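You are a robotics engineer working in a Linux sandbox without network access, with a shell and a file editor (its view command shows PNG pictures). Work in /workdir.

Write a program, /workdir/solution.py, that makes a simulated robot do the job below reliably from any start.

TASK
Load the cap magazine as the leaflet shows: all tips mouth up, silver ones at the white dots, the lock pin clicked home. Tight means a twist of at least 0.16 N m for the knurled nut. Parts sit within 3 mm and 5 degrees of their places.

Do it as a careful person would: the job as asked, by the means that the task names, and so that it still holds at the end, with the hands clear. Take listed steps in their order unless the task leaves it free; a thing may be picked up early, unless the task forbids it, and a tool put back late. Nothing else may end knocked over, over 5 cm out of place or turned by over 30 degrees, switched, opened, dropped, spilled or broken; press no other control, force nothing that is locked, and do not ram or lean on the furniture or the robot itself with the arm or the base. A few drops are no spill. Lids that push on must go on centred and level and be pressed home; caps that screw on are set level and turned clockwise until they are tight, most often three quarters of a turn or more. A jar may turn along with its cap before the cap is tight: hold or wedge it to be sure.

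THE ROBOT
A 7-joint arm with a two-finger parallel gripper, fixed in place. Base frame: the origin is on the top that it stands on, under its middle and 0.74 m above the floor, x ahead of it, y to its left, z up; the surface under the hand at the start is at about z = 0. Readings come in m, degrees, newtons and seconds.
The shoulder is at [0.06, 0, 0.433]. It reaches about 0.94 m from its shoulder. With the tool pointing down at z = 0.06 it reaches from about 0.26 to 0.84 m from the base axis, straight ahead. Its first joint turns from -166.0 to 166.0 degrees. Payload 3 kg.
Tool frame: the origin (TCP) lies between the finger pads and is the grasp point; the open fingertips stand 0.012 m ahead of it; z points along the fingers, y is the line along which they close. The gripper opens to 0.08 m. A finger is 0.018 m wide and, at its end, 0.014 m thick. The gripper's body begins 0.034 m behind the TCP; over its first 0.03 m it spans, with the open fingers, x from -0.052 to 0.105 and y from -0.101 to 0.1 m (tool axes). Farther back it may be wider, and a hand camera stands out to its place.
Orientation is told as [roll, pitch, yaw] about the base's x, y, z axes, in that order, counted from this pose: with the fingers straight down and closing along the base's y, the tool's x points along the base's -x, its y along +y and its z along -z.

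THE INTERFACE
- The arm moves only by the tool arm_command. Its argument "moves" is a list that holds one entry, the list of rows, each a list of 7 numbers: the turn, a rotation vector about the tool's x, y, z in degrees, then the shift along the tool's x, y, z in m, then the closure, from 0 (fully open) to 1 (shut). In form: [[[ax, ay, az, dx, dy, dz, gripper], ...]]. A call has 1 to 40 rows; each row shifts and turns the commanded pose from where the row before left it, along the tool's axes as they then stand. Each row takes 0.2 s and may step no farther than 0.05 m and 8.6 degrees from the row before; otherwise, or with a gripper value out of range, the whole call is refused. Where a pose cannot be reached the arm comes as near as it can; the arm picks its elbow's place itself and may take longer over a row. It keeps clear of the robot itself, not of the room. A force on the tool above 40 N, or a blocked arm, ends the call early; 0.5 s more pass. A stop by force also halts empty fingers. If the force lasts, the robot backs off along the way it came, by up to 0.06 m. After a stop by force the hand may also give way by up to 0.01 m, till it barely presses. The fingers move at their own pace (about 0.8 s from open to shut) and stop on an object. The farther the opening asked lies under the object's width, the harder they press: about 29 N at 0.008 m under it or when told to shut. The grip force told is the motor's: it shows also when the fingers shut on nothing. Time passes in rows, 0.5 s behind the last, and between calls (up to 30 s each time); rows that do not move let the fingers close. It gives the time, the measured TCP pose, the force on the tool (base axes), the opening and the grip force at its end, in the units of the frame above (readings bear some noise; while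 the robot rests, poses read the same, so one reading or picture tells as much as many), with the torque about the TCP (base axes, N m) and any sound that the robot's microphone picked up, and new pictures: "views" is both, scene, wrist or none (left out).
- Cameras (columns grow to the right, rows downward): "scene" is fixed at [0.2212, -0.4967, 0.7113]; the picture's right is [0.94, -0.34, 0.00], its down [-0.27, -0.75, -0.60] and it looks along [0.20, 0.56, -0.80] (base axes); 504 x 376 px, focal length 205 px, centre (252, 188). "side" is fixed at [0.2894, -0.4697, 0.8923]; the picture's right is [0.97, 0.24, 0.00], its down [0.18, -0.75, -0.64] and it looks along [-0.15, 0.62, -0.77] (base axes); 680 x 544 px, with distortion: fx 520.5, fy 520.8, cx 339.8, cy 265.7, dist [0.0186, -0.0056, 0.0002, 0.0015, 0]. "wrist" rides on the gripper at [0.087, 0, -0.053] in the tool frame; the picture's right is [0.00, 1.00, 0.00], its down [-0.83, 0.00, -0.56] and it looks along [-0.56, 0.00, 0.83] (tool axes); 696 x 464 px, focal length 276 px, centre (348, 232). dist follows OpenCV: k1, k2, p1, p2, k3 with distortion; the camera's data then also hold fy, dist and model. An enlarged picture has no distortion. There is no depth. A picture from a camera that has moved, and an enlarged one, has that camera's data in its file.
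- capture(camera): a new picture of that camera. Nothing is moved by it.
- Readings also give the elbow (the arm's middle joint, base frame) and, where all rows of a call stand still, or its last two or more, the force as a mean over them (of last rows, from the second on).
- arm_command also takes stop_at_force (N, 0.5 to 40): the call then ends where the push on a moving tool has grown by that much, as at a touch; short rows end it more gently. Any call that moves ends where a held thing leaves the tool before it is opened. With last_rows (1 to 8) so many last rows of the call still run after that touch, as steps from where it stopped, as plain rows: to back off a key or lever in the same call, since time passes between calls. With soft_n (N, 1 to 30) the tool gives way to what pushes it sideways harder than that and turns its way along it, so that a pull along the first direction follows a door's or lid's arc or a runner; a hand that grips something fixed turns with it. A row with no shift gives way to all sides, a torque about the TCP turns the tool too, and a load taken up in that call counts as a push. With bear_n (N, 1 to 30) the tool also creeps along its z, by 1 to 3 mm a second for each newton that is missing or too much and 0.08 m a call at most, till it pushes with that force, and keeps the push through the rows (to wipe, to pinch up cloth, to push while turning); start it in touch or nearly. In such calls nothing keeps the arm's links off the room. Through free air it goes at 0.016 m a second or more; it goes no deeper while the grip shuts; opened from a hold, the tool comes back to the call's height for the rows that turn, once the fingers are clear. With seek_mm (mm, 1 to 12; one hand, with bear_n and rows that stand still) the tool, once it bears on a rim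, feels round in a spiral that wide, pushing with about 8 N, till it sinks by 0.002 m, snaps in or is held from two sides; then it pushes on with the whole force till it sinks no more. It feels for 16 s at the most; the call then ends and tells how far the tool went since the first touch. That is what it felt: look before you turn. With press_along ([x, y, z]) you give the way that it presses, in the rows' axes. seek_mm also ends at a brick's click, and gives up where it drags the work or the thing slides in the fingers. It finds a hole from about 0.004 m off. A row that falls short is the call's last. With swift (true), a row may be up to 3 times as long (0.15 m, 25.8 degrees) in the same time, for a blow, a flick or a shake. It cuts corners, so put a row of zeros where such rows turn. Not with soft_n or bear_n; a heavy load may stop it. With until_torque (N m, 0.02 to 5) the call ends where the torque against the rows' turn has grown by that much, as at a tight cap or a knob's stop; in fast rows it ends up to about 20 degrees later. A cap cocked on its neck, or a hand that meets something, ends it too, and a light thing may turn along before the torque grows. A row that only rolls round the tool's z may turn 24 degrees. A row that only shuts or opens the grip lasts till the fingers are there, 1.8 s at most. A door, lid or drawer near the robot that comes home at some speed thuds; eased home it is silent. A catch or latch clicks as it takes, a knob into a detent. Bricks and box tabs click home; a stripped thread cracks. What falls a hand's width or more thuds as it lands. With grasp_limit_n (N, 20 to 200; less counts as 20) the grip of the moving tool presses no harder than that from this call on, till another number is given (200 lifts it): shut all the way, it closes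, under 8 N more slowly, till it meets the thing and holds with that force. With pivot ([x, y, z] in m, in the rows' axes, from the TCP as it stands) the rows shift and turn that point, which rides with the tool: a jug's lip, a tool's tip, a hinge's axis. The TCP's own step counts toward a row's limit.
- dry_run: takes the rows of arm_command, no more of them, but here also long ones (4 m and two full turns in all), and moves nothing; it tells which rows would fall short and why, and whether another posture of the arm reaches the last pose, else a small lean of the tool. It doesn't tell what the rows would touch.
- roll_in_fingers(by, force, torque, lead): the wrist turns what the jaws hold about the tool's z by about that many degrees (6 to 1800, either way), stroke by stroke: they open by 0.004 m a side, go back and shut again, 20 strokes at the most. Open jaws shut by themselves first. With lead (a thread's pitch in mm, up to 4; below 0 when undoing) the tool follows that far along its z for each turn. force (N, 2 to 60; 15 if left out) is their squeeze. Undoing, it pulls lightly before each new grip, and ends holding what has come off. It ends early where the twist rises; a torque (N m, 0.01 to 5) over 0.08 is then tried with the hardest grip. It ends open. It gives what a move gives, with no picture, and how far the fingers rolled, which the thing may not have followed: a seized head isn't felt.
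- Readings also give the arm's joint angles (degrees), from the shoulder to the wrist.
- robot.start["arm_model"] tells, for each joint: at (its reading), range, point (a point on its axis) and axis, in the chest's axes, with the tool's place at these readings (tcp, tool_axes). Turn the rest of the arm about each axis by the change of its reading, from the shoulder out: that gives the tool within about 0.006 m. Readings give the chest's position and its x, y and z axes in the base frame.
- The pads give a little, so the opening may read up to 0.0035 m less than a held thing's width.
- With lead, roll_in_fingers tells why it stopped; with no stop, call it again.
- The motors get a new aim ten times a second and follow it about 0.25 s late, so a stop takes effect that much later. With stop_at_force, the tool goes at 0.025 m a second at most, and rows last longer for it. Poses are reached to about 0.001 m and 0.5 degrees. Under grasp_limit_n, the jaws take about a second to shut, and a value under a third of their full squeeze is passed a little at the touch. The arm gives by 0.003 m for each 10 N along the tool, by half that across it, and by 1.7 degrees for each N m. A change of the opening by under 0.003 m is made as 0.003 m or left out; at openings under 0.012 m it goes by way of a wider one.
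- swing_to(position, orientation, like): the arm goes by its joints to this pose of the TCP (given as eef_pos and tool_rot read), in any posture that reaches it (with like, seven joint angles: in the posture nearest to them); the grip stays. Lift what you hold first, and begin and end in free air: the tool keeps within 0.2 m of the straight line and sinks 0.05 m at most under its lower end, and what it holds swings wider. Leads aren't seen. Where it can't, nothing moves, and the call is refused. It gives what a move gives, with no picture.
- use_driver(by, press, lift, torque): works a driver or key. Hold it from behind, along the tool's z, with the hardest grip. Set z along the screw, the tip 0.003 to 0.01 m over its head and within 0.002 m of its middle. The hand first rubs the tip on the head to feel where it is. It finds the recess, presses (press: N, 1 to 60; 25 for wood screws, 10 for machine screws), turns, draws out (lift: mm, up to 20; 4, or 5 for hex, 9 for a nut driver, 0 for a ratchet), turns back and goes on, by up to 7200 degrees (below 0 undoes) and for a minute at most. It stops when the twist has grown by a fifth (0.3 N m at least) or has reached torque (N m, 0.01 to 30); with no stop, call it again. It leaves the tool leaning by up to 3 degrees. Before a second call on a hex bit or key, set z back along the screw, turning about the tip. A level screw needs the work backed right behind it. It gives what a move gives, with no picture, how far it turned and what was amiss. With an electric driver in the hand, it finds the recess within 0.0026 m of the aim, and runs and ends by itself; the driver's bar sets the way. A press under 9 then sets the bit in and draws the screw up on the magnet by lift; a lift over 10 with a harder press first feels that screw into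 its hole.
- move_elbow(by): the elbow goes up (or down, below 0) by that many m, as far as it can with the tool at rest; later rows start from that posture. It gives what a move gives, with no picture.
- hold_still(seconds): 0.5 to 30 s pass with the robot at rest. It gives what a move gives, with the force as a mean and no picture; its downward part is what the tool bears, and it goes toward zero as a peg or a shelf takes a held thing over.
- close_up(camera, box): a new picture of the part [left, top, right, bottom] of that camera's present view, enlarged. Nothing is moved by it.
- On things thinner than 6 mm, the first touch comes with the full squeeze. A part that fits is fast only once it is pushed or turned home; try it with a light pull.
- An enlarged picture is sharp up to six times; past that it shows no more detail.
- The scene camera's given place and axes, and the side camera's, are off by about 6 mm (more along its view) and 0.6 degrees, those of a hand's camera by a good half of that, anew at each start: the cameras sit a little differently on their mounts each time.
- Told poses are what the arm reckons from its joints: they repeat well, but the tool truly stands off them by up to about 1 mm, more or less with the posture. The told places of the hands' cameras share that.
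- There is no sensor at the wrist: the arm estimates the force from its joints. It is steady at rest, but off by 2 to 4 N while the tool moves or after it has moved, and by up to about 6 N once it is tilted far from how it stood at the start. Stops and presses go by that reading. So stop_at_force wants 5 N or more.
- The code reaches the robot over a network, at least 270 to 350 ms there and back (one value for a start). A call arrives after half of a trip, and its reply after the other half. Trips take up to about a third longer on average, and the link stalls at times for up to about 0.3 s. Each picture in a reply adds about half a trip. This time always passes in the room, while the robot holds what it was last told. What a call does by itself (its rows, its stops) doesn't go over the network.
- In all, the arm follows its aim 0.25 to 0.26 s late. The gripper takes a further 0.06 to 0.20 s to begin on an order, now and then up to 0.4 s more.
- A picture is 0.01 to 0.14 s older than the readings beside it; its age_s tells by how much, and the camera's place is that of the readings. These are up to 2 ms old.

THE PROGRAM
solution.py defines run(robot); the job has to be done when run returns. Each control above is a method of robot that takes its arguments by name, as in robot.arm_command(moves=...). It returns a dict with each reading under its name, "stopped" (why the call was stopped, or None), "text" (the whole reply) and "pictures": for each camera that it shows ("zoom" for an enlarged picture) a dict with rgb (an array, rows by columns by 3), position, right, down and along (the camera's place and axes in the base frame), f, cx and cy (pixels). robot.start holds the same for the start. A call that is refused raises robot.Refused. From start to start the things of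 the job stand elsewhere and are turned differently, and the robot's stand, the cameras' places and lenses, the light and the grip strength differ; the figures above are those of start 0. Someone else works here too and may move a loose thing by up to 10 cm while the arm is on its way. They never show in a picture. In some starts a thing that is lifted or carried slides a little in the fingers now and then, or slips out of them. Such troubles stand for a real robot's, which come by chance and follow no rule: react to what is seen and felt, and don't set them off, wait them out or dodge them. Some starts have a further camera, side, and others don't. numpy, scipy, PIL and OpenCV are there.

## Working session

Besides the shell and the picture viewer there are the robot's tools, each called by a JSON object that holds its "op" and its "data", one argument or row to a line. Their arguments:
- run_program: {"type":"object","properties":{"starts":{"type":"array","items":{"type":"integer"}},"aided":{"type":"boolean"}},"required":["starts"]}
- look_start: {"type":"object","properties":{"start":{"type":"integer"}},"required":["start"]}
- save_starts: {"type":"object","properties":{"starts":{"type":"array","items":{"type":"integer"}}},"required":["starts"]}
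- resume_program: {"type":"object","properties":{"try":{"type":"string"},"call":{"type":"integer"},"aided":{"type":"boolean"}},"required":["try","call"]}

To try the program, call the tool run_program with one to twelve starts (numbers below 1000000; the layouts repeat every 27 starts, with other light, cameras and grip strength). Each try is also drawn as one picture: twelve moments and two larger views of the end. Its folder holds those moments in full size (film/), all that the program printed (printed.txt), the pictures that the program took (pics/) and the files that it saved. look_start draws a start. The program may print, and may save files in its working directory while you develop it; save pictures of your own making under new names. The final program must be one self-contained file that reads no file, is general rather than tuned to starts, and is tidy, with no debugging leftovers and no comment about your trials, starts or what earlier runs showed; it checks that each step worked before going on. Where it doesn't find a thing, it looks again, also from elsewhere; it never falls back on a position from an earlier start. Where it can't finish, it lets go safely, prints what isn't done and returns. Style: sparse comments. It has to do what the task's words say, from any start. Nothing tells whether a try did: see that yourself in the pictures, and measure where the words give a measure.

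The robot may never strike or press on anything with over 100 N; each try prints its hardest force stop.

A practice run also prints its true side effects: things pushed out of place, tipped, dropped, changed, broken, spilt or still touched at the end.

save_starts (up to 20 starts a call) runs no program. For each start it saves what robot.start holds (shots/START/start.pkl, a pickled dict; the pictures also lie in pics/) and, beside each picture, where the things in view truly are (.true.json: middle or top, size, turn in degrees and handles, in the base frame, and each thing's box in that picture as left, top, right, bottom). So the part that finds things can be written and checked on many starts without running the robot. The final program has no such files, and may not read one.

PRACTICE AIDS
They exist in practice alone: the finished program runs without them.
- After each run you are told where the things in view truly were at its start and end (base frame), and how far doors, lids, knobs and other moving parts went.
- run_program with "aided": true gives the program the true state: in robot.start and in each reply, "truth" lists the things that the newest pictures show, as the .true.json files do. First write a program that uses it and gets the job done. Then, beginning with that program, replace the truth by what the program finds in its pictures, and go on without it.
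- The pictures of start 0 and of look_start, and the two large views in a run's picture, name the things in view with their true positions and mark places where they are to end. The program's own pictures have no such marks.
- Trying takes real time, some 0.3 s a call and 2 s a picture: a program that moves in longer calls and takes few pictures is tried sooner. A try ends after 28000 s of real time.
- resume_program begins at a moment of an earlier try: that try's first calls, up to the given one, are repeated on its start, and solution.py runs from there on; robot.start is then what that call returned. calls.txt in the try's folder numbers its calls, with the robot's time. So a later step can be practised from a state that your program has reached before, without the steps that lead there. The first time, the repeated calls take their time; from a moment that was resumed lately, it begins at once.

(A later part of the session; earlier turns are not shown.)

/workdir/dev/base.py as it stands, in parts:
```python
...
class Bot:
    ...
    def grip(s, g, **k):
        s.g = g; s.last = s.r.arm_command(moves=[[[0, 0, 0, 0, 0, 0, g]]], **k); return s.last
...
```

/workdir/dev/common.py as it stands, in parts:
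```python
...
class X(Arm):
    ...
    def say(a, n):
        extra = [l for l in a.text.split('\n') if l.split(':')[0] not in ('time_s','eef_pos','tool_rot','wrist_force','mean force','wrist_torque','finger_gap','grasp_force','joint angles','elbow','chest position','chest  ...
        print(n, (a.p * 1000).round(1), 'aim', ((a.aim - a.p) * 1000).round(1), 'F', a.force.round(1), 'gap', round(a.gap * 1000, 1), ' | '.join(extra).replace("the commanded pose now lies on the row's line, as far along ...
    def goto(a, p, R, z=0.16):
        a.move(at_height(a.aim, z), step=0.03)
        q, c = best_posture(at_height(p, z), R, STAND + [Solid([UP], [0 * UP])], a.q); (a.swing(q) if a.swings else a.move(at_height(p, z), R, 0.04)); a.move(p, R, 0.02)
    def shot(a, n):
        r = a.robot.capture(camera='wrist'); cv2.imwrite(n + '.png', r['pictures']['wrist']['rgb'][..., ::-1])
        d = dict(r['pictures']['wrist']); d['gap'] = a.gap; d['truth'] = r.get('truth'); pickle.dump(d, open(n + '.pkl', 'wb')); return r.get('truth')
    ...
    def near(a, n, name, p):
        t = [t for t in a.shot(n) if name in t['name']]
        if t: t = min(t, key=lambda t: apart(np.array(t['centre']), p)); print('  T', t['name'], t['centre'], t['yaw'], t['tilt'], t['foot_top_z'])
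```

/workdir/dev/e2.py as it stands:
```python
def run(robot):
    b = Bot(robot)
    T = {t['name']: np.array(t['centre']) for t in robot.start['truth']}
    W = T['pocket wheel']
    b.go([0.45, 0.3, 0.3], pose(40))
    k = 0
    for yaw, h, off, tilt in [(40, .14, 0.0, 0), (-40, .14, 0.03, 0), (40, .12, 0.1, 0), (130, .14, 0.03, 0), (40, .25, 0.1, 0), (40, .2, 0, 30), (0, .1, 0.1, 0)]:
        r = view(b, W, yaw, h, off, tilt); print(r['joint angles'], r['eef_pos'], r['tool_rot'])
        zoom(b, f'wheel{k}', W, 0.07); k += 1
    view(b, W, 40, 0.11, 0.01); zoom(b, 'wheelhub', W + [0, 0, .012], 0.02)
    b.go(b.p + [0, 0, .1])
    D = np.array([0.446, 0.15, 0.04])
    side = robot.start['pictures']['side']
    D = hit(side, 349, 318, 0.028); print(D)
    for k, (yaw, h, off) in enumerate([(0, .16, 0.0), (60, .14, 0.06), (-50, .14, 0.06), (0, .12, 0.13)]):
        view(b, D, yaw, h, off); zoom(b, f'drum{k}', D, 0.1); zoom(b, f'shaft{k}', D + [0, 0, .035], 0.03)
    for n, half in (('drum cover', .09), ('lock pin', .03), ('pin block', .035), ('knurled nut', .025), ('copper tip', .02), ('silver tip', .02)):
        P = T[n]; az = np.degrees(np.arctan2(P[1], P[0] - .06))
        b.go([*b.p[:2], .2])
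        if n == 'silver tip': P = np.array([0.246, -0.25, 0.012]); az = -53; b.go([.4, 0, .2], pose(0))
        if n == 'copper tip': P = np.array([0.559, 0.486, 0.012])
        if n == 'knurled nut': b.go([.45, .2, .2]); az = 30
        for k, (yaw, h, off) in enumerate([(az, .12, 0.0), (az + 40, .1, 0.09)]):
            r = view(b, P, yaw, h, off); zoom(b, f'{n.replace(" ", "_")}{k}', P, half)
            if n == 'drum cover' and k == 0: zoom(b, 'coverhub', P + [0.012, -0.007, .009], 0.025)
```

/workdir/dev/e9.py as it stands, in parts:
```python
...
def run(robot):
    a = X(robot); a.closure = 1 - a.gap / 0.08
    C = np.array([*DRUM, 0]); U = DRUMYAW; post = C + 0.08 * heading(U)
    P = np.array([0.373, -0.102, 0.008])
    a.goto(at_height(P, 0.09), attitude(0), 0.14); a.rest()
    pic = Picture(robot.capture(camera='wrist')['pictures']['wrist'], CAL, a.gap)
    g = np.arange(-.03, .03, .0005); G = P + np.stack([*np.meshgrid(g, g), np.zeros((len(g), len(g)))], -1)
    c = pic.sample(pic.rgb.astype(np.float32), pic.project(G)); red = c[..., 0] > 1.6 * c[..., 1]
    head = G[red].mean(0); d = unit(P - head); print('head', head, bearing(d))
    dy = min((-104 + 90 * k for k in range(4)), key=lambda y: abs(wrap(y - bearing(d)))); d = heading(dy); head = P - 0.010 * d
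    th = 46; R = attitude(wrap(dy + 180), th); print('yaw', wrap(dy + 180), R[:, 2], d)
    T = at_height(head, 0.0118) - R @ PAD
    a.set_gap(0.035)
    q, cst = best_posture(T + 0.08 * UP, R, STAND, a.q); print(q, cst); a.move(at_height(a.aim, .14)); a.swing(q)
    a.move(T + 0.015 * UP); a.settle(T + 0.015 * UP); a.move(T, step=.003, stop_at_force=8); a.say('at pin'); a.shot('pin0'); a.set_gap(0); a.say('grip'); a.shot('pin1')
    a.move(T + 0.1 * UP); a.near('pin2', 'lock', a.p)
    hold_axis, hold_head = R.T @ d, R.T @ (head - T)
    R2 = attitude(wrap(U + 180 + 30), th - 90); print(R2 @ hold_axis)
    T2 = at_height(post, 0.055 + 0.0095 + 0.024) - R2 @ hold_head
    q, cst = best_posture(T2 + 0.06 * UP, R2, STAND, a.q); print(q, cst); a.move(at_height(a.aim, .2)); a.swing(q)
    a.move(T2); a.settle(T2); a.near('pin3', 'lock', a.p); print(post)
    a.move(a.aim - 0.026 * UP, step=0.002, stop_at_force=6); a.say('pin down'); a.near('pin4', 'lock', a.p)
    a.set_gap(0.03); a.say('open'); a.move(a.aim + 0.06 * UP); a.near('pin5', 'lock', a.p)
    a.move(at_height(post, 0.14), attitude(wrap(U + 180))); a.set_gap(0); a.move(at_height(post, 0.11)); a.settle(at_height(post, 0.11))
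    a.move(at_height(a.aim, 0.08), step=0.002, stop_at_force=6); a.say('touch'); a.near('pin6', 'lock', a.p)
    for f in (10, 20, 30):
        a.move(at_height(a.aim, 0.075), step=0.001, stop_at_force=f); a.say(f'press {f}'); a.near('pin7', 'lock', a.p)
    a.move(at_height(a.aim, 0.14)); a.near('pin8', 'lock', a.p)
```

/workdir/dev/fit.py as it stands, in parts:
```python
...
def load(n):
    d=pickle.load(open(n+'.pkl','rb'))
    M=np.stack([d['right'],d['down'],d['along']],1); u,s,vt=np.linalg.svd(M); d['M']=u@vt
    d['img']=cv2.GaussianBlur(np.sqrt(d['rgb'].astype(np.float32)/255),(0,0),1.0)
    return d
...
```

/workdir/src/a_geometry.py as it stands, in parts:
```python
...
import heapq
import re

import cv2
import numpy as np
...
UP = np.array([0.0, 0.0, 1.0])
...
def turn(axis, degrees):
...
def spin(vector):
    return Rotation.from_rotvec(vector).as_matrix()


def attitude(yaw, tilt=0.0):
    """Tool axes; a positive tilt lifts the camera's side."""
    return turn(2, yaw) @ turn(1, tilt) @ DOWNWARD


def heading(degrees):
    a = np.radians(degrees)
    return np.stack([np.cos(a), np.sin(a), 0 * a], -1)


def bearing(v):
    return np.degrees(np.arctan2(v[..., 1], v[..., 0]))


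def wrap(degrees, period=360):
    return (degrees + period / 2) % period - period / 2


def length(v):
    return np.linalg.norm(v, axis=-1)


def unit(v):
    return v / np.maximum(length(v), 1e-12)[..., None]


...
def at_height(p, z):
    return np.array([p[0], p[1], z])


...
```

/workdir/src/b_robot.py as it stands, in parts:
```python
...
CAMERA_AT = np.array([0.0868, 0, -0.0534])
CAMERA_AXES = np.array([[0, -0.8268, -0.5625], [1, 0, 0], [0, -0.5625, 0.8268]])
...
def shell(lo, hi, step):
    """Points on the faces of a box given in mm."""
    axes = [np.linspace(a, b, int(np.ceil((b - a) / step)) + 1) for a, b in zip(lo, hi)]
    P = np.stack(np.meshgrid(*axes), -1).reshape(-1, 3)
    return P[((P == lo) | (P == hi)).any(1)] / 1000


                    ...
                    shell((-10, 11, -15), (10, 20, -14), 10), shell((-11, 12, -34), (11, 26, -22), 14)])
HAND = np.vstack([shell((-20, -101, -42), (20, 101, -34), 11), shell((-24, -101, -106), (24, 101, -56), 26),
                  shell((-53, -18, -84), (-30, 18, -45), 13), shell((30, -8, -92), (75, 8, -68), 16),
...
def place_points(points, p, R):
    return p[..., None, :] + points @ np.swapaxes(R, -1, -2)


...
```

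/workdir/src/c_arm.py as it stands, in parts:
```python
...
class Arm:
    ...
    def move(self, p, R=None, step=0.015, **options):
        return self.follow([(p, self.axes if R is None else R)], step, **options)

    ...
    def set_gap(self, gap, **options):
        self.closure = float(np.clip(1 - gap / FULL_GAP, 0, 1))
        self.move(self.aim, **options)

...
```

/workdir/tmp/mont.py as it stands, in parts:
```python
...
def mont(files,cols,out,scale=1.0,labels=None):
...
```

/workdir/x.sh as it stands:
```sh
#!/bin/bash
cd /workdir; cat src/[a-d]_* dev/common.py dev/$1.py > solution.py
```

{"op": "resume_program", "data": {
  "try": "015_start1",
  "call": 156,
  "aided": true
}}

```text
start 1: the program ran to its end; ended at 485 s after 54 calls; force stops 0; side effects: none; picture: runs/018_start1/film.png
truly, at the start (base frame, m): pocket wheel middle [0.405, 0.374, 0.013], turned 170.0 degrees; copper tip middle [0.559, 0.486, 0.012], turned -95.0 degrees; copper tip middle [0.485, 0.487, 0.012], turned 52.0 degrees; copper tip middle [0.573, 0.352, 0.012], turned -121.0 degrees; copper tip middle [0.744, 0.39, 0.016], turned -171.0 degrees; copper tip middle [0.583, 0.416, 0.012], turned -8.0 degrees; copper tip middle [0.75, 0.351, 0.016], turned -171.0 degrees; silver tip middle [0.16, -0.073, 0.012], turned 50.0 degrees; silver tip middle [0.208, -0.028, 0.016], turned -124.0 degrees; silver tip middle [0.246, -0.25, 0.012], turned -111.0 degrees; silver tip middle [0.242, -0.05, 0.016], turned -124.0 degrees; drum cover middle [0.298, 0.071, 0.009], turned 150.0 degrees; knurled nut middle [0.665, 0.25, 0.008], turned -55.0 degrees; lock pin middle [0.373, -0.102, 0.008], turned -104.0 degrees; pin block middle [0.417, -0.021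, 0.011], turned -135.0 degrees; leaflet middle [0.671, -0.069, 0.133], turned -124.0 degrees
truly, at the end (base frame, m): pocket wheel middle [0.477, 0.16, 0.039], turned -133.0 degrees; copper tip middle [0.485, 0.113, 0.038], turned -126.0 degrees; copper tip middle [0.511, 0.127, 0.038], turned 57.0 degrees; copper tip middle [0.498, 0.202, 0.038], turned 172.0 degrees; copper tip middle [0.744, 0.39, 0.016], turned -171.0 degrees; copper tip middle [0.468, 0.206, 0.038], turned -39.0 degrees; copper tip middle [0.75, 0.351, 0.016], turned -171.0 degrees; silver tip middle [0.16, -0.073, 0.012], turned 50.0 degrees; silver tip middle [0.208, -0.028, 0.016], turned -124.0 degrees; silver tip middle [0.246, -0.25, 0.012], turned -111.0 degrees; silver tip middle [0.242, -0.05, 0.016], turned -124.0 degrees; drum cover middle [0.468, 0.149, 0.06], turned -132.0 degrees; knurled nut middle [0.477, 0.159, 0.077], turned -52.0 degrees; lock pin middle [0.374, -0.102, 0.008], turned -14.0 degrees; pin block middle [0.417, -0.021, 0.01], turned -135.0 degrees; coated tip block middle [0.214, -0.056, 0.008], turned -124.0 degrees
head [ 0.3755 -0.0921  0.008 ] -104.21416124639869
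yaw 76.0 [-0.174  -0.698  -0.6947] [-0.2419 -0.9703 -0.    ]
[ -7.5627  27.1432   6.6383 148.4303 -74.4234  50.0409  -5.    ] 19.561986299141797
settled 3 [-0.5  0.1  0.1]
at pin [376.8 -89.9  26.9] aim [-0.9 -0.2 -0. ] F [-1.3 -0.9 -1.2] gap 34.8 stopped in row 3: FORCE;  time_s: 435.2
grip [376.7 -89.5  30.3] aim [-0.8 -0.6 -3.4] F [-1.1  0.2  8.3] gap 0.0  time_s: 437.2
  T lock pin [0.374, -0.102, 0.008] -14.0 90 [-0.002, 0.018]
[-0. -0. -1.]
[-81.7158  58.8959  49.0347 155.9574 -72.5066   2.1074 -44.    ] 25.05997532225939
settled 0 [ 0.1  0.  -0.8]
  T pin block [0.417, -0.021, 0.01] -135.0 0 [0.0, 0.021]
[0.4203 0.1025 0.    ]
pin down [419.1  96.6  69.5] aim [-0.4 -0.2  0. ] F [ 0.4 -2.1  1.5] gap 0.0 stopped in row 13: FORCE;  time_s: 453.2
  T pin block [0.417, -0.021, 0.01] -135.0 0 [0.0, 0.021]
open [419.1  96.5  69.5] aim [-0.4 -0.1  0. ] F [ 0.2 -2.2  1.1] gap 30.0  time_s: 455.2
  T pin block [0.417, -0.021, 0.01] -135.0 0 [0.0, 0.021]
settled 3 [-0.1 -0.7 -0.9]
touch [420.5 101.9  79.9] aim [-0.5  0.4  0.1] F [-0.2 -0.5  0.5] gap 0.0  time_s: 476.4
  T pin block [0.417, -0.021, 0.01] -135.0 0 [0.0, 0.021]
press 10 [420.  101.9  74.7] aim [-0.   0.4  0.3] F [-0.3 -0.7 -0.4] gap 0.0  time_s: 478.9
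  T pin block [0.417, -0.021, 0.01] -135.0 0 [0.0, 0.021]
press 20 [420.  102.   74.8] aim [-0.   0.3  0.2] F [-0.3 -0.7 -0.4] gap 0.0  time_s: 480.4
  T pin block [0.417, -0.021, 0.01] -135.0 0 [0.0, 0.021]
press 30 [420.  102.   74.8] aim [-0.   0.3  0.2] F [-0.3 -0.8 -0.4] gap 0.0  time_s: 481.9
  T pin block [0.417, -0.021, 0.01] -135.0 0 [0.0, 0.021]
  T pin block [0.417, -0.021, 0.01] -135.0 0 [0.0, 0.021]
```

```bash
cd /workdir; python3 - <<'E'
s=open('dev/e9.py').read()
s=s.replace("    th = 46;","""    a.set_gap(0.035); a.move(at_height(head, 0.05), attitude(wrap(dy + 180))); a.move(at_height(head, 0.0138), step=.005); a.set_gap(0); a.say('flat grip'); a.shot('pinflat')
    head = np.array([0.40, 0.33, 0.008]); dy = 140; d = heading(dy)
    a.goto(at_height(head, 0.03), attitude(wrap(dy + 180)), 0.14); a.move(at_height(head, 0.0138), step=.004); a.set_gap(0.035); a.move(at_height(head, .05)); a.near('pinput', 'lock pin', head); print(head + .01 * d)
    th = 46;""").replace("'lock'","'lock pin'")
open('dev/e9.py','w').write(s)
E
./x.sh e9
```

```text
(no output)
```

{"op": "resume_program", "data": {
  "try": "015_start1",
  "call": 156,
  "aided": true
}}

```text
start 1: the program crashed; ended at 466 s after 37 calls; force stops 0; side effects: rev pin is still touched; picture: runs/019_start1/film.png
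truly, at the start (base frame, m): pocket wheel middle [0.405, 0.374, 0.013], turned 170.0 degrees; copper tip middle [0.559, 0.486, 0.012], turned -95.0 degrees; copper tip middle [0.485, 0.487, 0.012], turned 52.0 degrees; copper tip middle [0.573, 0.352, 0.012], turned -121.0 degrees; copper tip middle [0.744, 0.39, 0.016], turned -171.0 degrees; copper tip middle [0.583, 0.416, 0.012], turned -8.0 degrees; copper tip middle [0.75, 0.351, 0.016], turned -171.0 degrees; silver tip middle [0.16, -0.073, 0.012], turned 50.0 degrees; silver tip middle [0.208, -0.028, 0.016], turned -124.0 degrees; silver tip middle [0.246, -0.25, 0.012], turned -111.0 degrees; silver tip middle [0.242, -0.05, 0.016], turned -124.0 degrees; drum cover middle [0.298, 0.071, 0.009], turned 150.0 degrees; knurled nut middle [0.665, 0.25, 0.008], turned -55.0 degrees; lock pin middle [0.373, -0.102, 0.008], turned -104.0 degrees; pin block middle [0.417, -0.021, 0.011], turned -135.0 degrees; leaflet middle [0.671, -0.069, 0.133], turned -124.0 degrees
truly, at the end (base frame, m): pocket wheel middle [0.477, 0.16, 0.039], turned -133.0 degrees; copper tip middle [0.511, 0.127, 0.038], turned 57.0 degrees; copper tip middle [0.498, 0.202, 0.038], turned 172.0 degrees; copper tip middle [0.744, 0.39, 0.016], turned -171.0 degrees; copper tip middle [0.468, 0.206, 0.038], turned -39.0 degrees; copper tip middle [0.75, 0.351, 0.016], turned -171.0 degrees; silver tip middle [0.16, -0.073, 0.012], turned 50.0 degrees; silver tip middle [0.208, -0.028, 0.016], turned -124.0 degrees; silver tip middle [0.246, -0.25, 0.012], turned -111.0 degrees; silver tip middle [0.242, -0.05, 0.016], turned -124.0 degrees; drum cover middle [0.467, 0.149, 0.06], turned -136.0 degrees; knurled nut middle [0.477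, 0.159, 0.077], turned -52.0 degrees; lock pin middle [0.391, 0.337, 0.193], turned -131.0 degrees; copper tip block middle [0.724, 0.387, 0.008], turned -171.0 degrees; pin block middle [0.417, -0.021, 0.011], turned -135.0 degrees
head [ 0.3753 -0.0919  0.008 ] -102.98929413806154
flat grip [376.  -92.2  13.7] aim [-0.6 -0.1  0.1] F [-0.3  0.2 -0.2] gap 14.6  time_s: 424.8
  T lock pin [0.393, 0.339, 0.008] 50.0 90 [-0.002, 0.018]
[0.3923 0.3364 0.008 ]
yaw -40.0 [-0.551   0.4624 -0.6947] [-0.766   0.6428  0.    ]
[ 33.0833  37.6071  -1.2004 123.4062  58.0848  54.7825  22.    ] 16.887023341279377
settled 3 [-0.3  0.7 -0.3]
at pin [401.6 327.8  15.4] aim [ 0.4  0.5 -1.1] F [-2.1 -0.4  4.3] gap 34.2  time_s: 458.3
grip [402.9 328.   15.3] aim [-0.9  0.3 -1. ] F [0.  0.3 4. ] gap 14.6  time_s: 460.1
  T lock pin [0.391, 0.338, 0.107] -131.0 90 [0.098, 0.116]
[-0. -0. -1.]
[  -4.1031   14.3988    8.0347  154.3753   96.7048   39.511  -164.    ] 25.976142166234208
Traceback (most recent call last):
  File "solution.py", line 394, in run
    q, cst = best_posture(T2 + 0.06 * UP, R2, STAND, a.q); print(q, cst); a.move(at_height(a.aim, .2)); a.swing(q)
                                                                                                        ~~~~~~~^^^
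  File "solution.py", line 285, in swing
    self.take(self.robot.swing_to(position=p.tolist(), orientation=angles.tolist(), like=q.tolist()))
              ~~~~~~~~~~~~~~~~~~~^^^^^^^^^^^^^^^^^^^^^^^^^^^^^^^^^^^^^^^^^^^^^^^^^^^^^^^^^^^^^^^^^^^
Refused: it found no way there; nothing moved
```

```bash
cd /workdir
python3 - <<'E'
import pickle,glob,sys
sys.path.insert(0,'tmp'); from mont import mont
F=sorted(glob.glob('runs/011_start*/survey.pkl'))
mont([pickle.load(open(f,'rb'))['pics'][0]['rgb'][...,::-1].copy() for f in F],3,'tmp/m.png',0.72,[f[14:16] for f in F])
E
```

```text
(no output)
```

View /workdir/tmp/m.png

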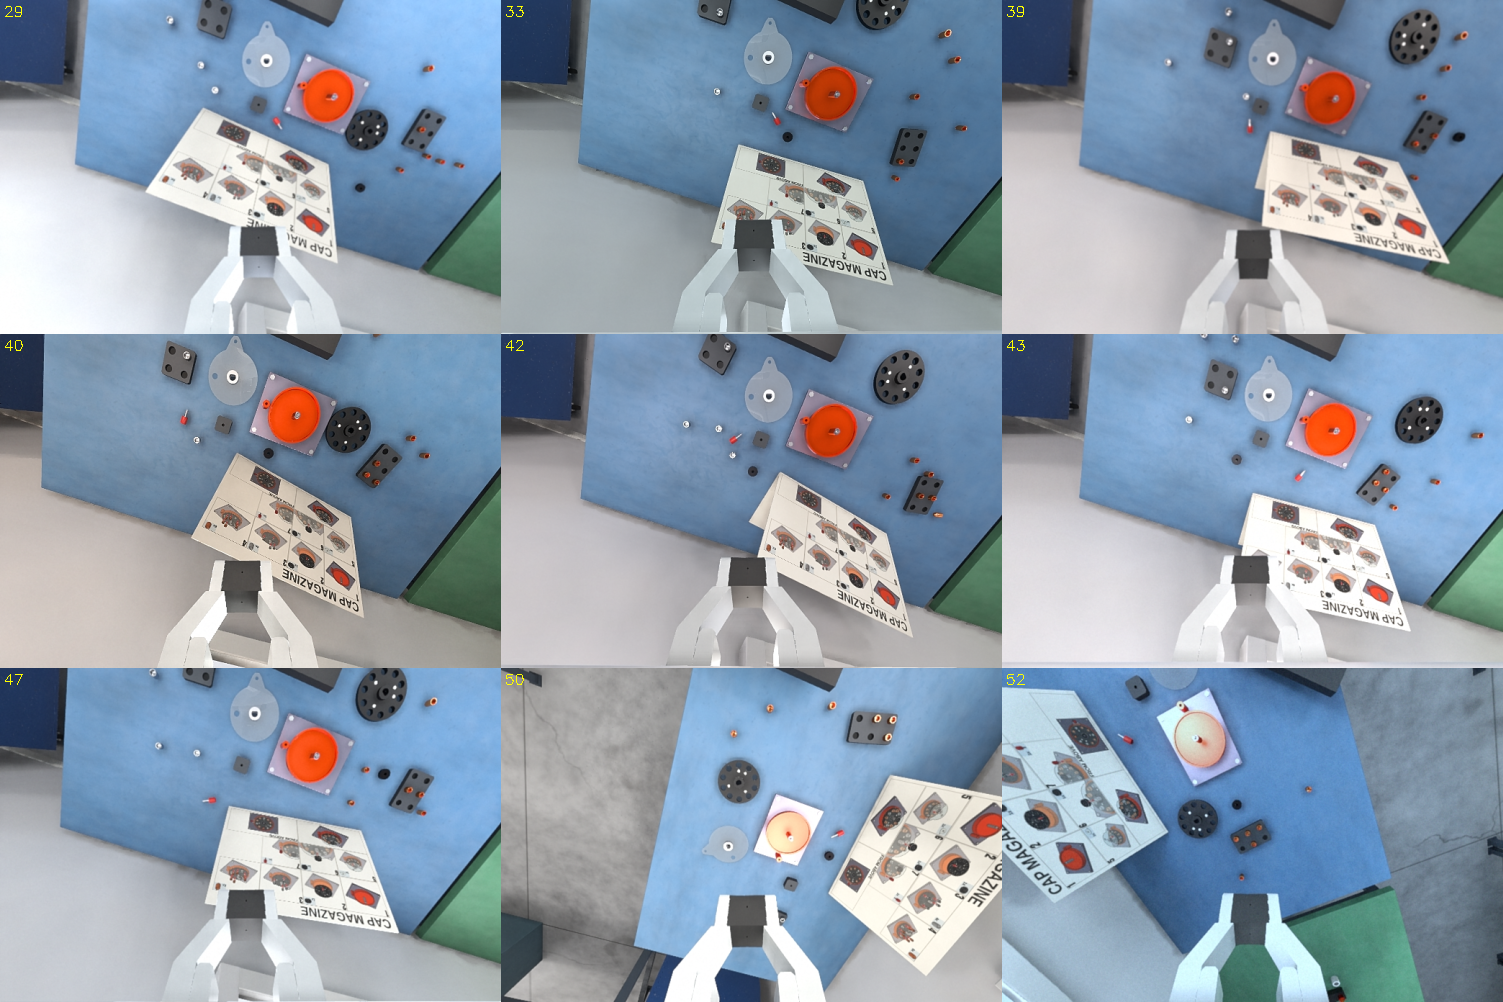

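```bash
cd /workdir; cat > src/d_picture.py <<'E'
# ---------------------------------------------------------------- pictures

class Picture:
    """A hand-camera picture. mount is the camera's offset (shift, turn) from where the robot believes it."""

    def __init__(self, data, mount, gap):
        self.rgb = np.asarray(data['rgb'])
        self.size = np.array(self.rgb.shape[1::-1])
        self.f, self.middle = data['f'], np.array([data['cx'], data['cy']], float)
        u, _, v = np.linalg.svd(np.stack([data['right'], data['down'], data['along']], 1).astype(float))
        self.told_at, self.told_axes = np.array(data['position'], float), u @ v
        self.mount, self.gap = mount, gap
        self.tool_R = self.told_axes @ CAMERA_AXES.T
        self.tool_p = self.told_at - self.tool_R @ CAMERA_AT

    @property
    def eye(self):
        return self.told_at + self.told_axes @ self.mount[:3]

    @property
    def axes(self):
        return self.told_axes @ spin(self.mount[3:])

    def project(self, P):
        d = (P - self.eye) @ self.axes
        return d[..., :2] / np.maximum(d[..., 2:], 1e-3) * self.f + self.middle

    def ground(self, uv, z):
        ray = np.concatenate([(uv - self.middle) / self.f, np.ones_like(uv[..., :1])], -1) @ self.axes.T
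        return self.eye + ray * ((z - self.eye[2]) / np.minimum(ray[..., 2:], -0.05))

    def scale(self, p):
        """Pixels per metre at p."""
        return self.f / length(p - self.eye)

    def sample(self, image, uv):
        flat = (np.clip(uv, -9, 9999).reshape(-1, uv.shape[-2], 2) - 0.5).astype(np.float32)
        return cv2.remap(image, flat, None, cv2.INTER_LINEAR).reshape(uv.shape[:-1] + image.shape[2:])

    def paint(self, mask, P, value):
        uv = self.project(P[(P - self.eye) @ self.axes[:, 2] > 0.005])
        if len(uv) > 2:
            cv2.fillConvexPoly(mask, cv2.convexHull(np.clip(uv, -2e4, 2e4).astype(np.int32)), value)

    @cached_property
    def clear(self):
        """1 where the fingers are not in the way."""
        mask = np.ones(self.rgb.shape[:2], np.float32)
        for side in (1, -1):
            for piece in FINGER_OUTLINES:
                self.paint(mask, place_points((piece + [0, self.gap / 2, 0]) * [1, side, 1], self.tool_p, self.tool_R), 0)
        return mask

    @cached_property
    def soft(self):
        return cv2.GaussianBlur(np.sqrt(self.rgb.astype(np.float32) / 255), (0, 0), 1.0)

    @cached_property
    def slopes(self):
        """The structure tensor (trace, difference, cross term) in units of the picture's grain."""
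        gy, gx = np.gradient(self.soft, axis=(0, 1))
        tensor = np.stack([(gx * gx + gy * gy).sum(2), (gx * gx - gy * gy).sum(2), 2 * (gx * gy).sum(2)], -1)
        return tensor / (9 * np.percentile(tensor[::3, ::3, 0], 35) + 0.003 ** 2)

    def directions(self, blur):
        """The doubled direction of edges, of length 1 where they are distinct."""
        tensor = cv2.GaussianBlur(self.slopes, (0, 0), max(blur / 2, 0.3))
        return cv2.GaussianBlur(tensor[..., 1:] / (tensor[..., :1] + 1), (0, 0), max(blur / 2, 0.3)) * self.clear[..., None]

    @cached_property
    def colours(self):
        """Brightness, warmth and greenness, as logarithms against the table's blue."""
        log = np.log(cv2.GaussianBlur(self.rgb, (0, 0), 0.8).astype(np.float32) + 10)
        r, g, b = np.moveaxis(log, 2, 0)
        blue = (b - r > 0.22) & (b - g > 0.06) & (g - r > 0.1) & (g > 4.1)
        if blue.mean() > 0.03:
            blue &= b - r > 0.75 * np.percentile((b - r)[blue], 70)
        r, g, b = np.moveaxis(log - (np.median(log[blue], 0) if blue.mean() > 0.02 else np.log([115, 160, 205])), 2, 0)
        return np.stack([(r + g + b) / 3, r - b, g - (r + b) / 2], -1).astype(np.float32)


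E
python3 - <<'E'
s=open('/workdir/src/b_robot.py').read()
s=s.replace('''HAND = np''','''FINGER_OUTLINES = [shell((-10, -0.5, -6), (10, 15, 13), 30),
                   np.vstack([shell((-10, 3, -6), (10, 15, -5), 30), shell((-12, 10, -36), (12, 27, -20), 30)])]
HAND = np''')
open('/workdir/src/b_robot.py','w').write(s)
s=open('/workdir/src/a_geometry.py').read()
s=s.replace("import re\n","import re\nfrom functools import cached_property\n")
open('/workdir/src/a_geometry.py','w').write(s)
E
cat > dev/lib.py <<'E'
import glob, pickle, sys, time
sys.path.insert(0, '/workdir/tmp'); from mont import mont
for _f in sorted(glob.glob('/workdir/src/*.py')): exec(compile(open(_f).read(), _f, 'exec'))
np.set_printoptions(precision=4, suppress=True, linewidth=170)
def bgr(p): return p.rgb[..., ::-1].copy()
def dots(im, uv, col=(0, 255, 0), r=1.2):
    for u, v in uv.reshape(-1, 2):
        if abs(u) < 5e3 and abs(v) < 5e3: cv2.circle(im, (int((u - .5) * 16), int((v - .5) * 16)), int(r * 16), col, -1, cv2.LINE_AA, 4)
    return im
E
cat > tmp/f1.py <<'E'
exec(open('/workdir/dev/lib.py').read())
L=[]
for s in (29,40,50,52):
    d=pickle.load(open(f'runs/011_start{s}/survey.pkl','rb'))['pics'][0]; p=Picture(d,np.zeros(6),d['gap']); c=p.colours
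    L+=[cv2.applyColorMap(np.clip(128+c[...,k]*g,0,255).astype('u1'),cv2.COLORMAP_TURBO)*(p.clear[...,None]>0) for k,g in ((0,100),(1,100),(2,300))]
mont(L,3,'tmp/m.png',.72)
E
python3 tmp/f1.py
```

```text
(no output)
```

View /workdir/tmp/m.png

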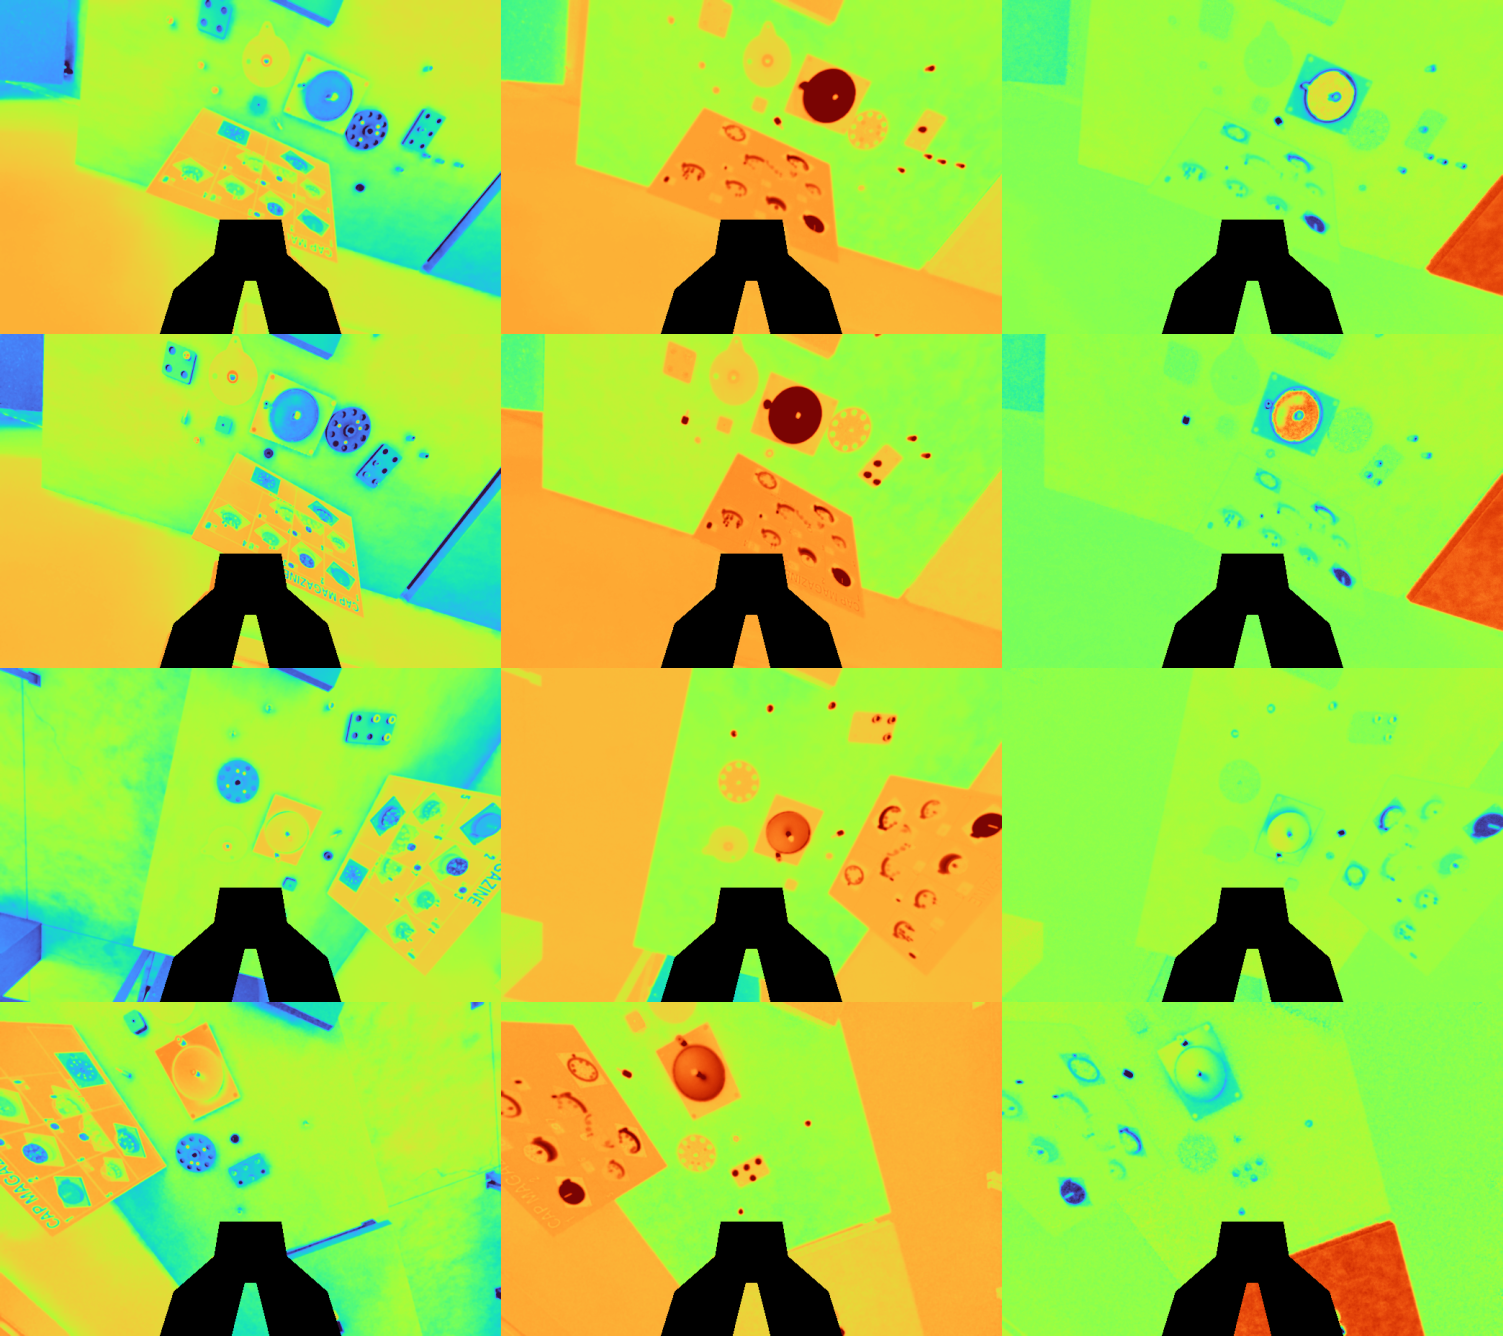

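```bash
cd /workdir; cat > src/e_shapes.py <<'E'
# ---------------------------------------------------------------- matching edges

def ring(r, z, n, at=(0, 0), arc=(0, 360), face=1, hole=False):
    """Edge points in mm, each with its tangent and the normals of the two faces that meet there."""
    out = heading(arc[0] + (np.arange(n) + 0.5) * (arc[1] - arc[0]) / n)
    up = np.tile(face * UP, (n, 1))
    return np.stack([np.array([*at, z]) + r * out, np.cross(UP, out), up, up if hole else out], 1)


def line(a, b, z, n):
    a, b = np.array([*a, z], float), np.array([*b, z], float)
    up = np.tile(UP, (n, 1))
    return np.stack([a + np.outer((np.arange(n) + 0.5) / n, b - a), np.tile(unit(b - a), (n, 1)), up, up], 1)


def rectangle(x, y, z, n, corner=0, at=0):
    return np.vstack([line((at + s * x, corner - y), (at + s * x, y - corner), z, n) for s in (1, -1)]
                     + [line((at + corner - x, s * y), (at + x - corner, s * y), z, n) for s in (1, -1)])


def dee(r, flat, z):
    a = np.degrees(np.arccos(flat / r))
    half = 0.85 * np.sqrt(r * r - flat * flat)
    return np.vstack([ring(r, z, 14, arc=(a + 5, 355 - a), hole=True), line((flat, -half), (flat, half), z, 6)])


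class Shape:
    """The edges of a thing; profile lists (r, z) up its round side, which gives its silhouette."""

    def __init__(self, *outlines, profile=()):
        self.points, self.tangents, self.faces, self.walls = np.moveaxis(np.vstack(outlines), 1, 0)
        self.points = self.points / 1000
        stations = [(np.add(a, np.subtract(b, a) * (i + 0.5) / n), unit(np.array([b[1] - a[1], a[0] - b[0]], float)))
                    for a, b, n in profile for i in range(n)]
        self.sides, self.normals = np.moveaxis(np.reshape(stations, (-1, 2, 2)), 1, 0)
        self.sides = self.sides / 1000

    def edges(self, p, R, eye):
        """The points and tangents that show from the eye, in the thing's own axes."""
        e = (eye - p) @ R
        view = e - self.points
        shown = ((view * self.faces).sum(1) > 0.1 * length(view)) | ((view * self.walls).sum(1) > 0.1 * length(view))
        P, T = [self.points[shown]], [self.tangents[shown]]
        (r, z), (nr, nz) = self.sides.T, self.normals.T
        cosine = (nr * r - nz * (e[2] - z)) / (nr * max(length(e[:2]), 1e-6))
        ok = abs(cosine) < 0.95
        for side in (1, -1):
            out = heading(bearing(e) + side * np.degrees(np.arccos(cosine[ok])))
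            P.append(out * r[ok, None] + UP * z[ok, None])
            T.append(np.cross(out * nr[ok, None] + UP * nz[ok, None], unit(e - P[-1])))
        return np.vstack(P), np.vstack(T)


def edge_normals(picture, P, T):
    uv = picture.project(P)
    t = unit(picture.project(P + 1e-4 * T) - uv)
    return uv, np.stack([t[:, 1], -t[:, 0]], 1)


def match(picture, shape, centres, turns, step):
    """The best of these places and turns: (score from 0 to 1, place, turn)."""
    middle = centres.mean(0)
    field = picture.directions(min(0.7 * step * picture.scale(middle), 8))
    best = (-1, middle, turns[0])
    for R in turns:
        P, T = shape.edges(middle, R, picture.eye)
        P, T = P @ R.T, T @ R.T
        uv, n = edge_normals(picture, middle + P, T)
        doubled = np.stack([n[:, 0] ** 2 - n[:, 1] ** 2, 2 * n[:, 0] * n[:, 1]], 1).astype(np.float32)
        found = picture.sample(field, picture.project(centres[:, None] + P))
        scores = found.reshape(len(centres), -1) @ doubled.ravel() / max(picture.sample(picture.clear, uv[None]).sum(), 0.6 * len(P), 1)
        k = scores.argmax()
        if scores[k] > best[0]:
            best = (scores[k], centres[k], R)
    return best


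def grid(middle, reach, step, axes=np.eye(3)[:2]):
    g = np.arange(-round(reach / step), round(reach / step) + 1) * step
    offsets = np.stack(np.meshgrid(g, g), -1).reshape(-1, 2)
    return middle + offsets[length(offsets) <= reach + step / 2] @ axes


class EdgePoints:
    """Where a picture shows the edges of a shape that stands about at (p, R)."""

    def __init__(self, picture, shape, p, R, reach):
        P, T = shape.edges(p, R, picture.eye)
        uv, n = edge_normals(picture, p + P @ R.T, T @ R.T)
        self.picture, self.scale = picture, picture.scale(p)
        span = max(reach * self.scale, 2.0)
        s = np.linspace(-1, 1, 2 * int(min(2 * span, 25)) + 1)
        probes = uv[:, None] + n[:, None] * (s * span)[:, None]
        shown = picture.sample(picture.clear, probes).min(1) > 0.99
        trace, difference, cross = np.moveaxis(picture.sample(picture.slopes, probes), 2, 0)
        along = difference * (n[:, :1] ** 2 - n[:, 1:] ** 2) + cross * 2 * n[:, :1] * n[:, 1:]
        normal = [picture.sample(picture.soft, probes + k * n[:, None]) for k in (0.75, -0.75)]
        strength = length(normal[0] - normal[1])
        k, i = (strength * (1 - 0.3 * s * s)).argmax(1), np.arange(len(P))
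        found = shown & (k > 0) & (k < len(s) - 1) & (along[i, k] > 0.5 * (trace[i, k] + 1))
        k, i = k[found], i[found]
        a, b, c = strength[i, k - 1], strength[i, k], strength[i, k + 1]
        offset = s[k] + np.clip(0.5 * (a - c) / np.minimum(a - 2 * b + c, -1e-9), -1, 1) * (s[1] - s[0])
        self.points, self.normals, self.uv = P[i], n[i], uv[i] + n[i] * offset[:, None] * span
        self.expected = max(shown.sum(), 0.5 * len(P), 1)

    def misses(self, p, R):
        """In mm."""
        return ((self.picture.project(p + self.points @ R.T) - self.uv) * self.normals).sum(1) / self.scale * 1000


def refine(pictures, shape, p, R, freedom, reaches, mount=None):
    """Fits a pose, free along the rows of freedom (shift, turn), and the camera's mount if one is given.

    Gives (share of the edges that fit, p, R)."""
    def pose(x):
        if mount is not None:
            mount[:] = x[len(freedom):] * MOUNT_SPREAD
        twist = x[:len(freedom)] @ freedom
        return p + twist[:3], spin(twist[3:]) @ R

    x = np.concatenate([np.zeros(len(freedom)), [] if mount is None else mount / MOUNT_SPREAD])
    for reach in reaches:
        seen = [EdgePoints(picture, shape, *pose(x), reach) for picture in pictures]

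        def misses(x):
            at = pose(x)
            return np.concatenate([e.misses(*at) for e in seen] + [0.05 * x])
        x = least_squares(misses, x, loss='cauchy', f_scale=max(reach * 200, 0.12), xtol=1e-4, ftol=1e-4).x
    at = pose(x)
    good = sum((abs(e.misses(*at)) < 0.25 + 600 / e.scale).sum() for e in seen)
    return (good / sum(e.expected for e in seen), *at)


MOUNT_SPREAD = np.array([0.002] * 3 + [0.007] * 3)
ANY_WAY = np.diag([0.002] * 3 + [0.03] * 3)
SLIDING, PLANAR, LEVEL = ANY_WAY[:2], ANY_WAY[[0, 1, 5]], ANY_WAY[[0, 1, 2, 5]]


E
cat >> dev/lib.py <<'E'
def load(f, mount):
    d = pickle.load(open(f, 'rb')); return Picture(d, mount, d['gap'] if 'gap' in d else d['read']['finger_gap'])
def show(pic, shape, p, R, im=None, col=(0, 255, 0)):
    P, _ = shape.edges(p, R, pic.eye); return dots(bgr(pic) if im is None else im, pic.project(p + P @ R.T), col)
def ortho(pic, p, R, half, res, ticks=0.01):
    g = np.arange(-half, half, res) + res / 2; X, Y = np.meshgrid(g, -g)
    im = pic.sample(bgr(pic), pic.project(p + np.stack([X, Y, 0 * X], -1) @ R.T))
    for t in np.arange(-(half // ticks), half // ticks + 1) * ticks:
        for s in np.arange(-(half // ticks), half // ticks + 1) * ticks: dots(im, np.array([t + half, s + half]) / res, (0, 255, 255) if t == 0 or s == 0 else (0, 255, 0), .9)
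    return im
E
cat > tmp/f2.py <<'E'
exec(open('/workdir/dev/lib.py').read())
cal=np.load('tmp/cal1.npy'); D='runs/008_start1/'
L=[ortho(load(D+'drum2.pkl',cal),np.array([.4771,.1589,.012]),turn(2,-135.2),.12,.00048)]
L+=[ortho(load(D+'pin_block0.pkl',cal),np.array([.417,-.021,.021]),turn(2,-135),.03,.00012,.005)]
L+=[ortho(load(D+'lock_pin0.pkl',cal),np.array([.373,-.102,.008]),turn(2,-104),.025,.0001,.005)]
p=load(D+'copper_tip1.pkl',cal); print(p.eye)
L+=[ortho(load('runs/015_start1/coverhover.pkl',cal),np.array([.214,-.056,.015]),turn(2,-124),.05,.0002,.005)]
d=pickle.load(open('runs/011_start50/survey.pkl','rb')); 
for k in d['pics']:
    if k['name'].startswith('tile2'): print(k['name'],[(t['name'],t['centre'],t['size'],t['yaw']) for t in k['truth'] if 'block' in t['name']])
L+=[cv2.resize(bgr(p),(750,500))[:,125:625]]
L+=[cv2.resize(cv2.imread(D+'knurled_nut1.png'),(750,500))[:,125:625]]
mont(L,3,'tmp/m.png',1)
E
python3 tmp/f2.py
```

```text
[0.523  0.4044 0.1137]
tile20 [('copper tip block', [0.159, 0.371, 0.008], [0.072, 0.114, 0.015], 16.0)]
tile21 [('copper tip block', [0.159, 0.371, 0.008], [0.072, 0.114, 0.015], 16.0)]
tile22 [('copper tip block', [0.159, 0.371, 0.008], [0.072, 0.114, 0.015], 16.0)]
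tile23 [('copper tip block', [0.159, 0.371, 0.008], [0.072, 0.114, 0.015], 16.0)]
```

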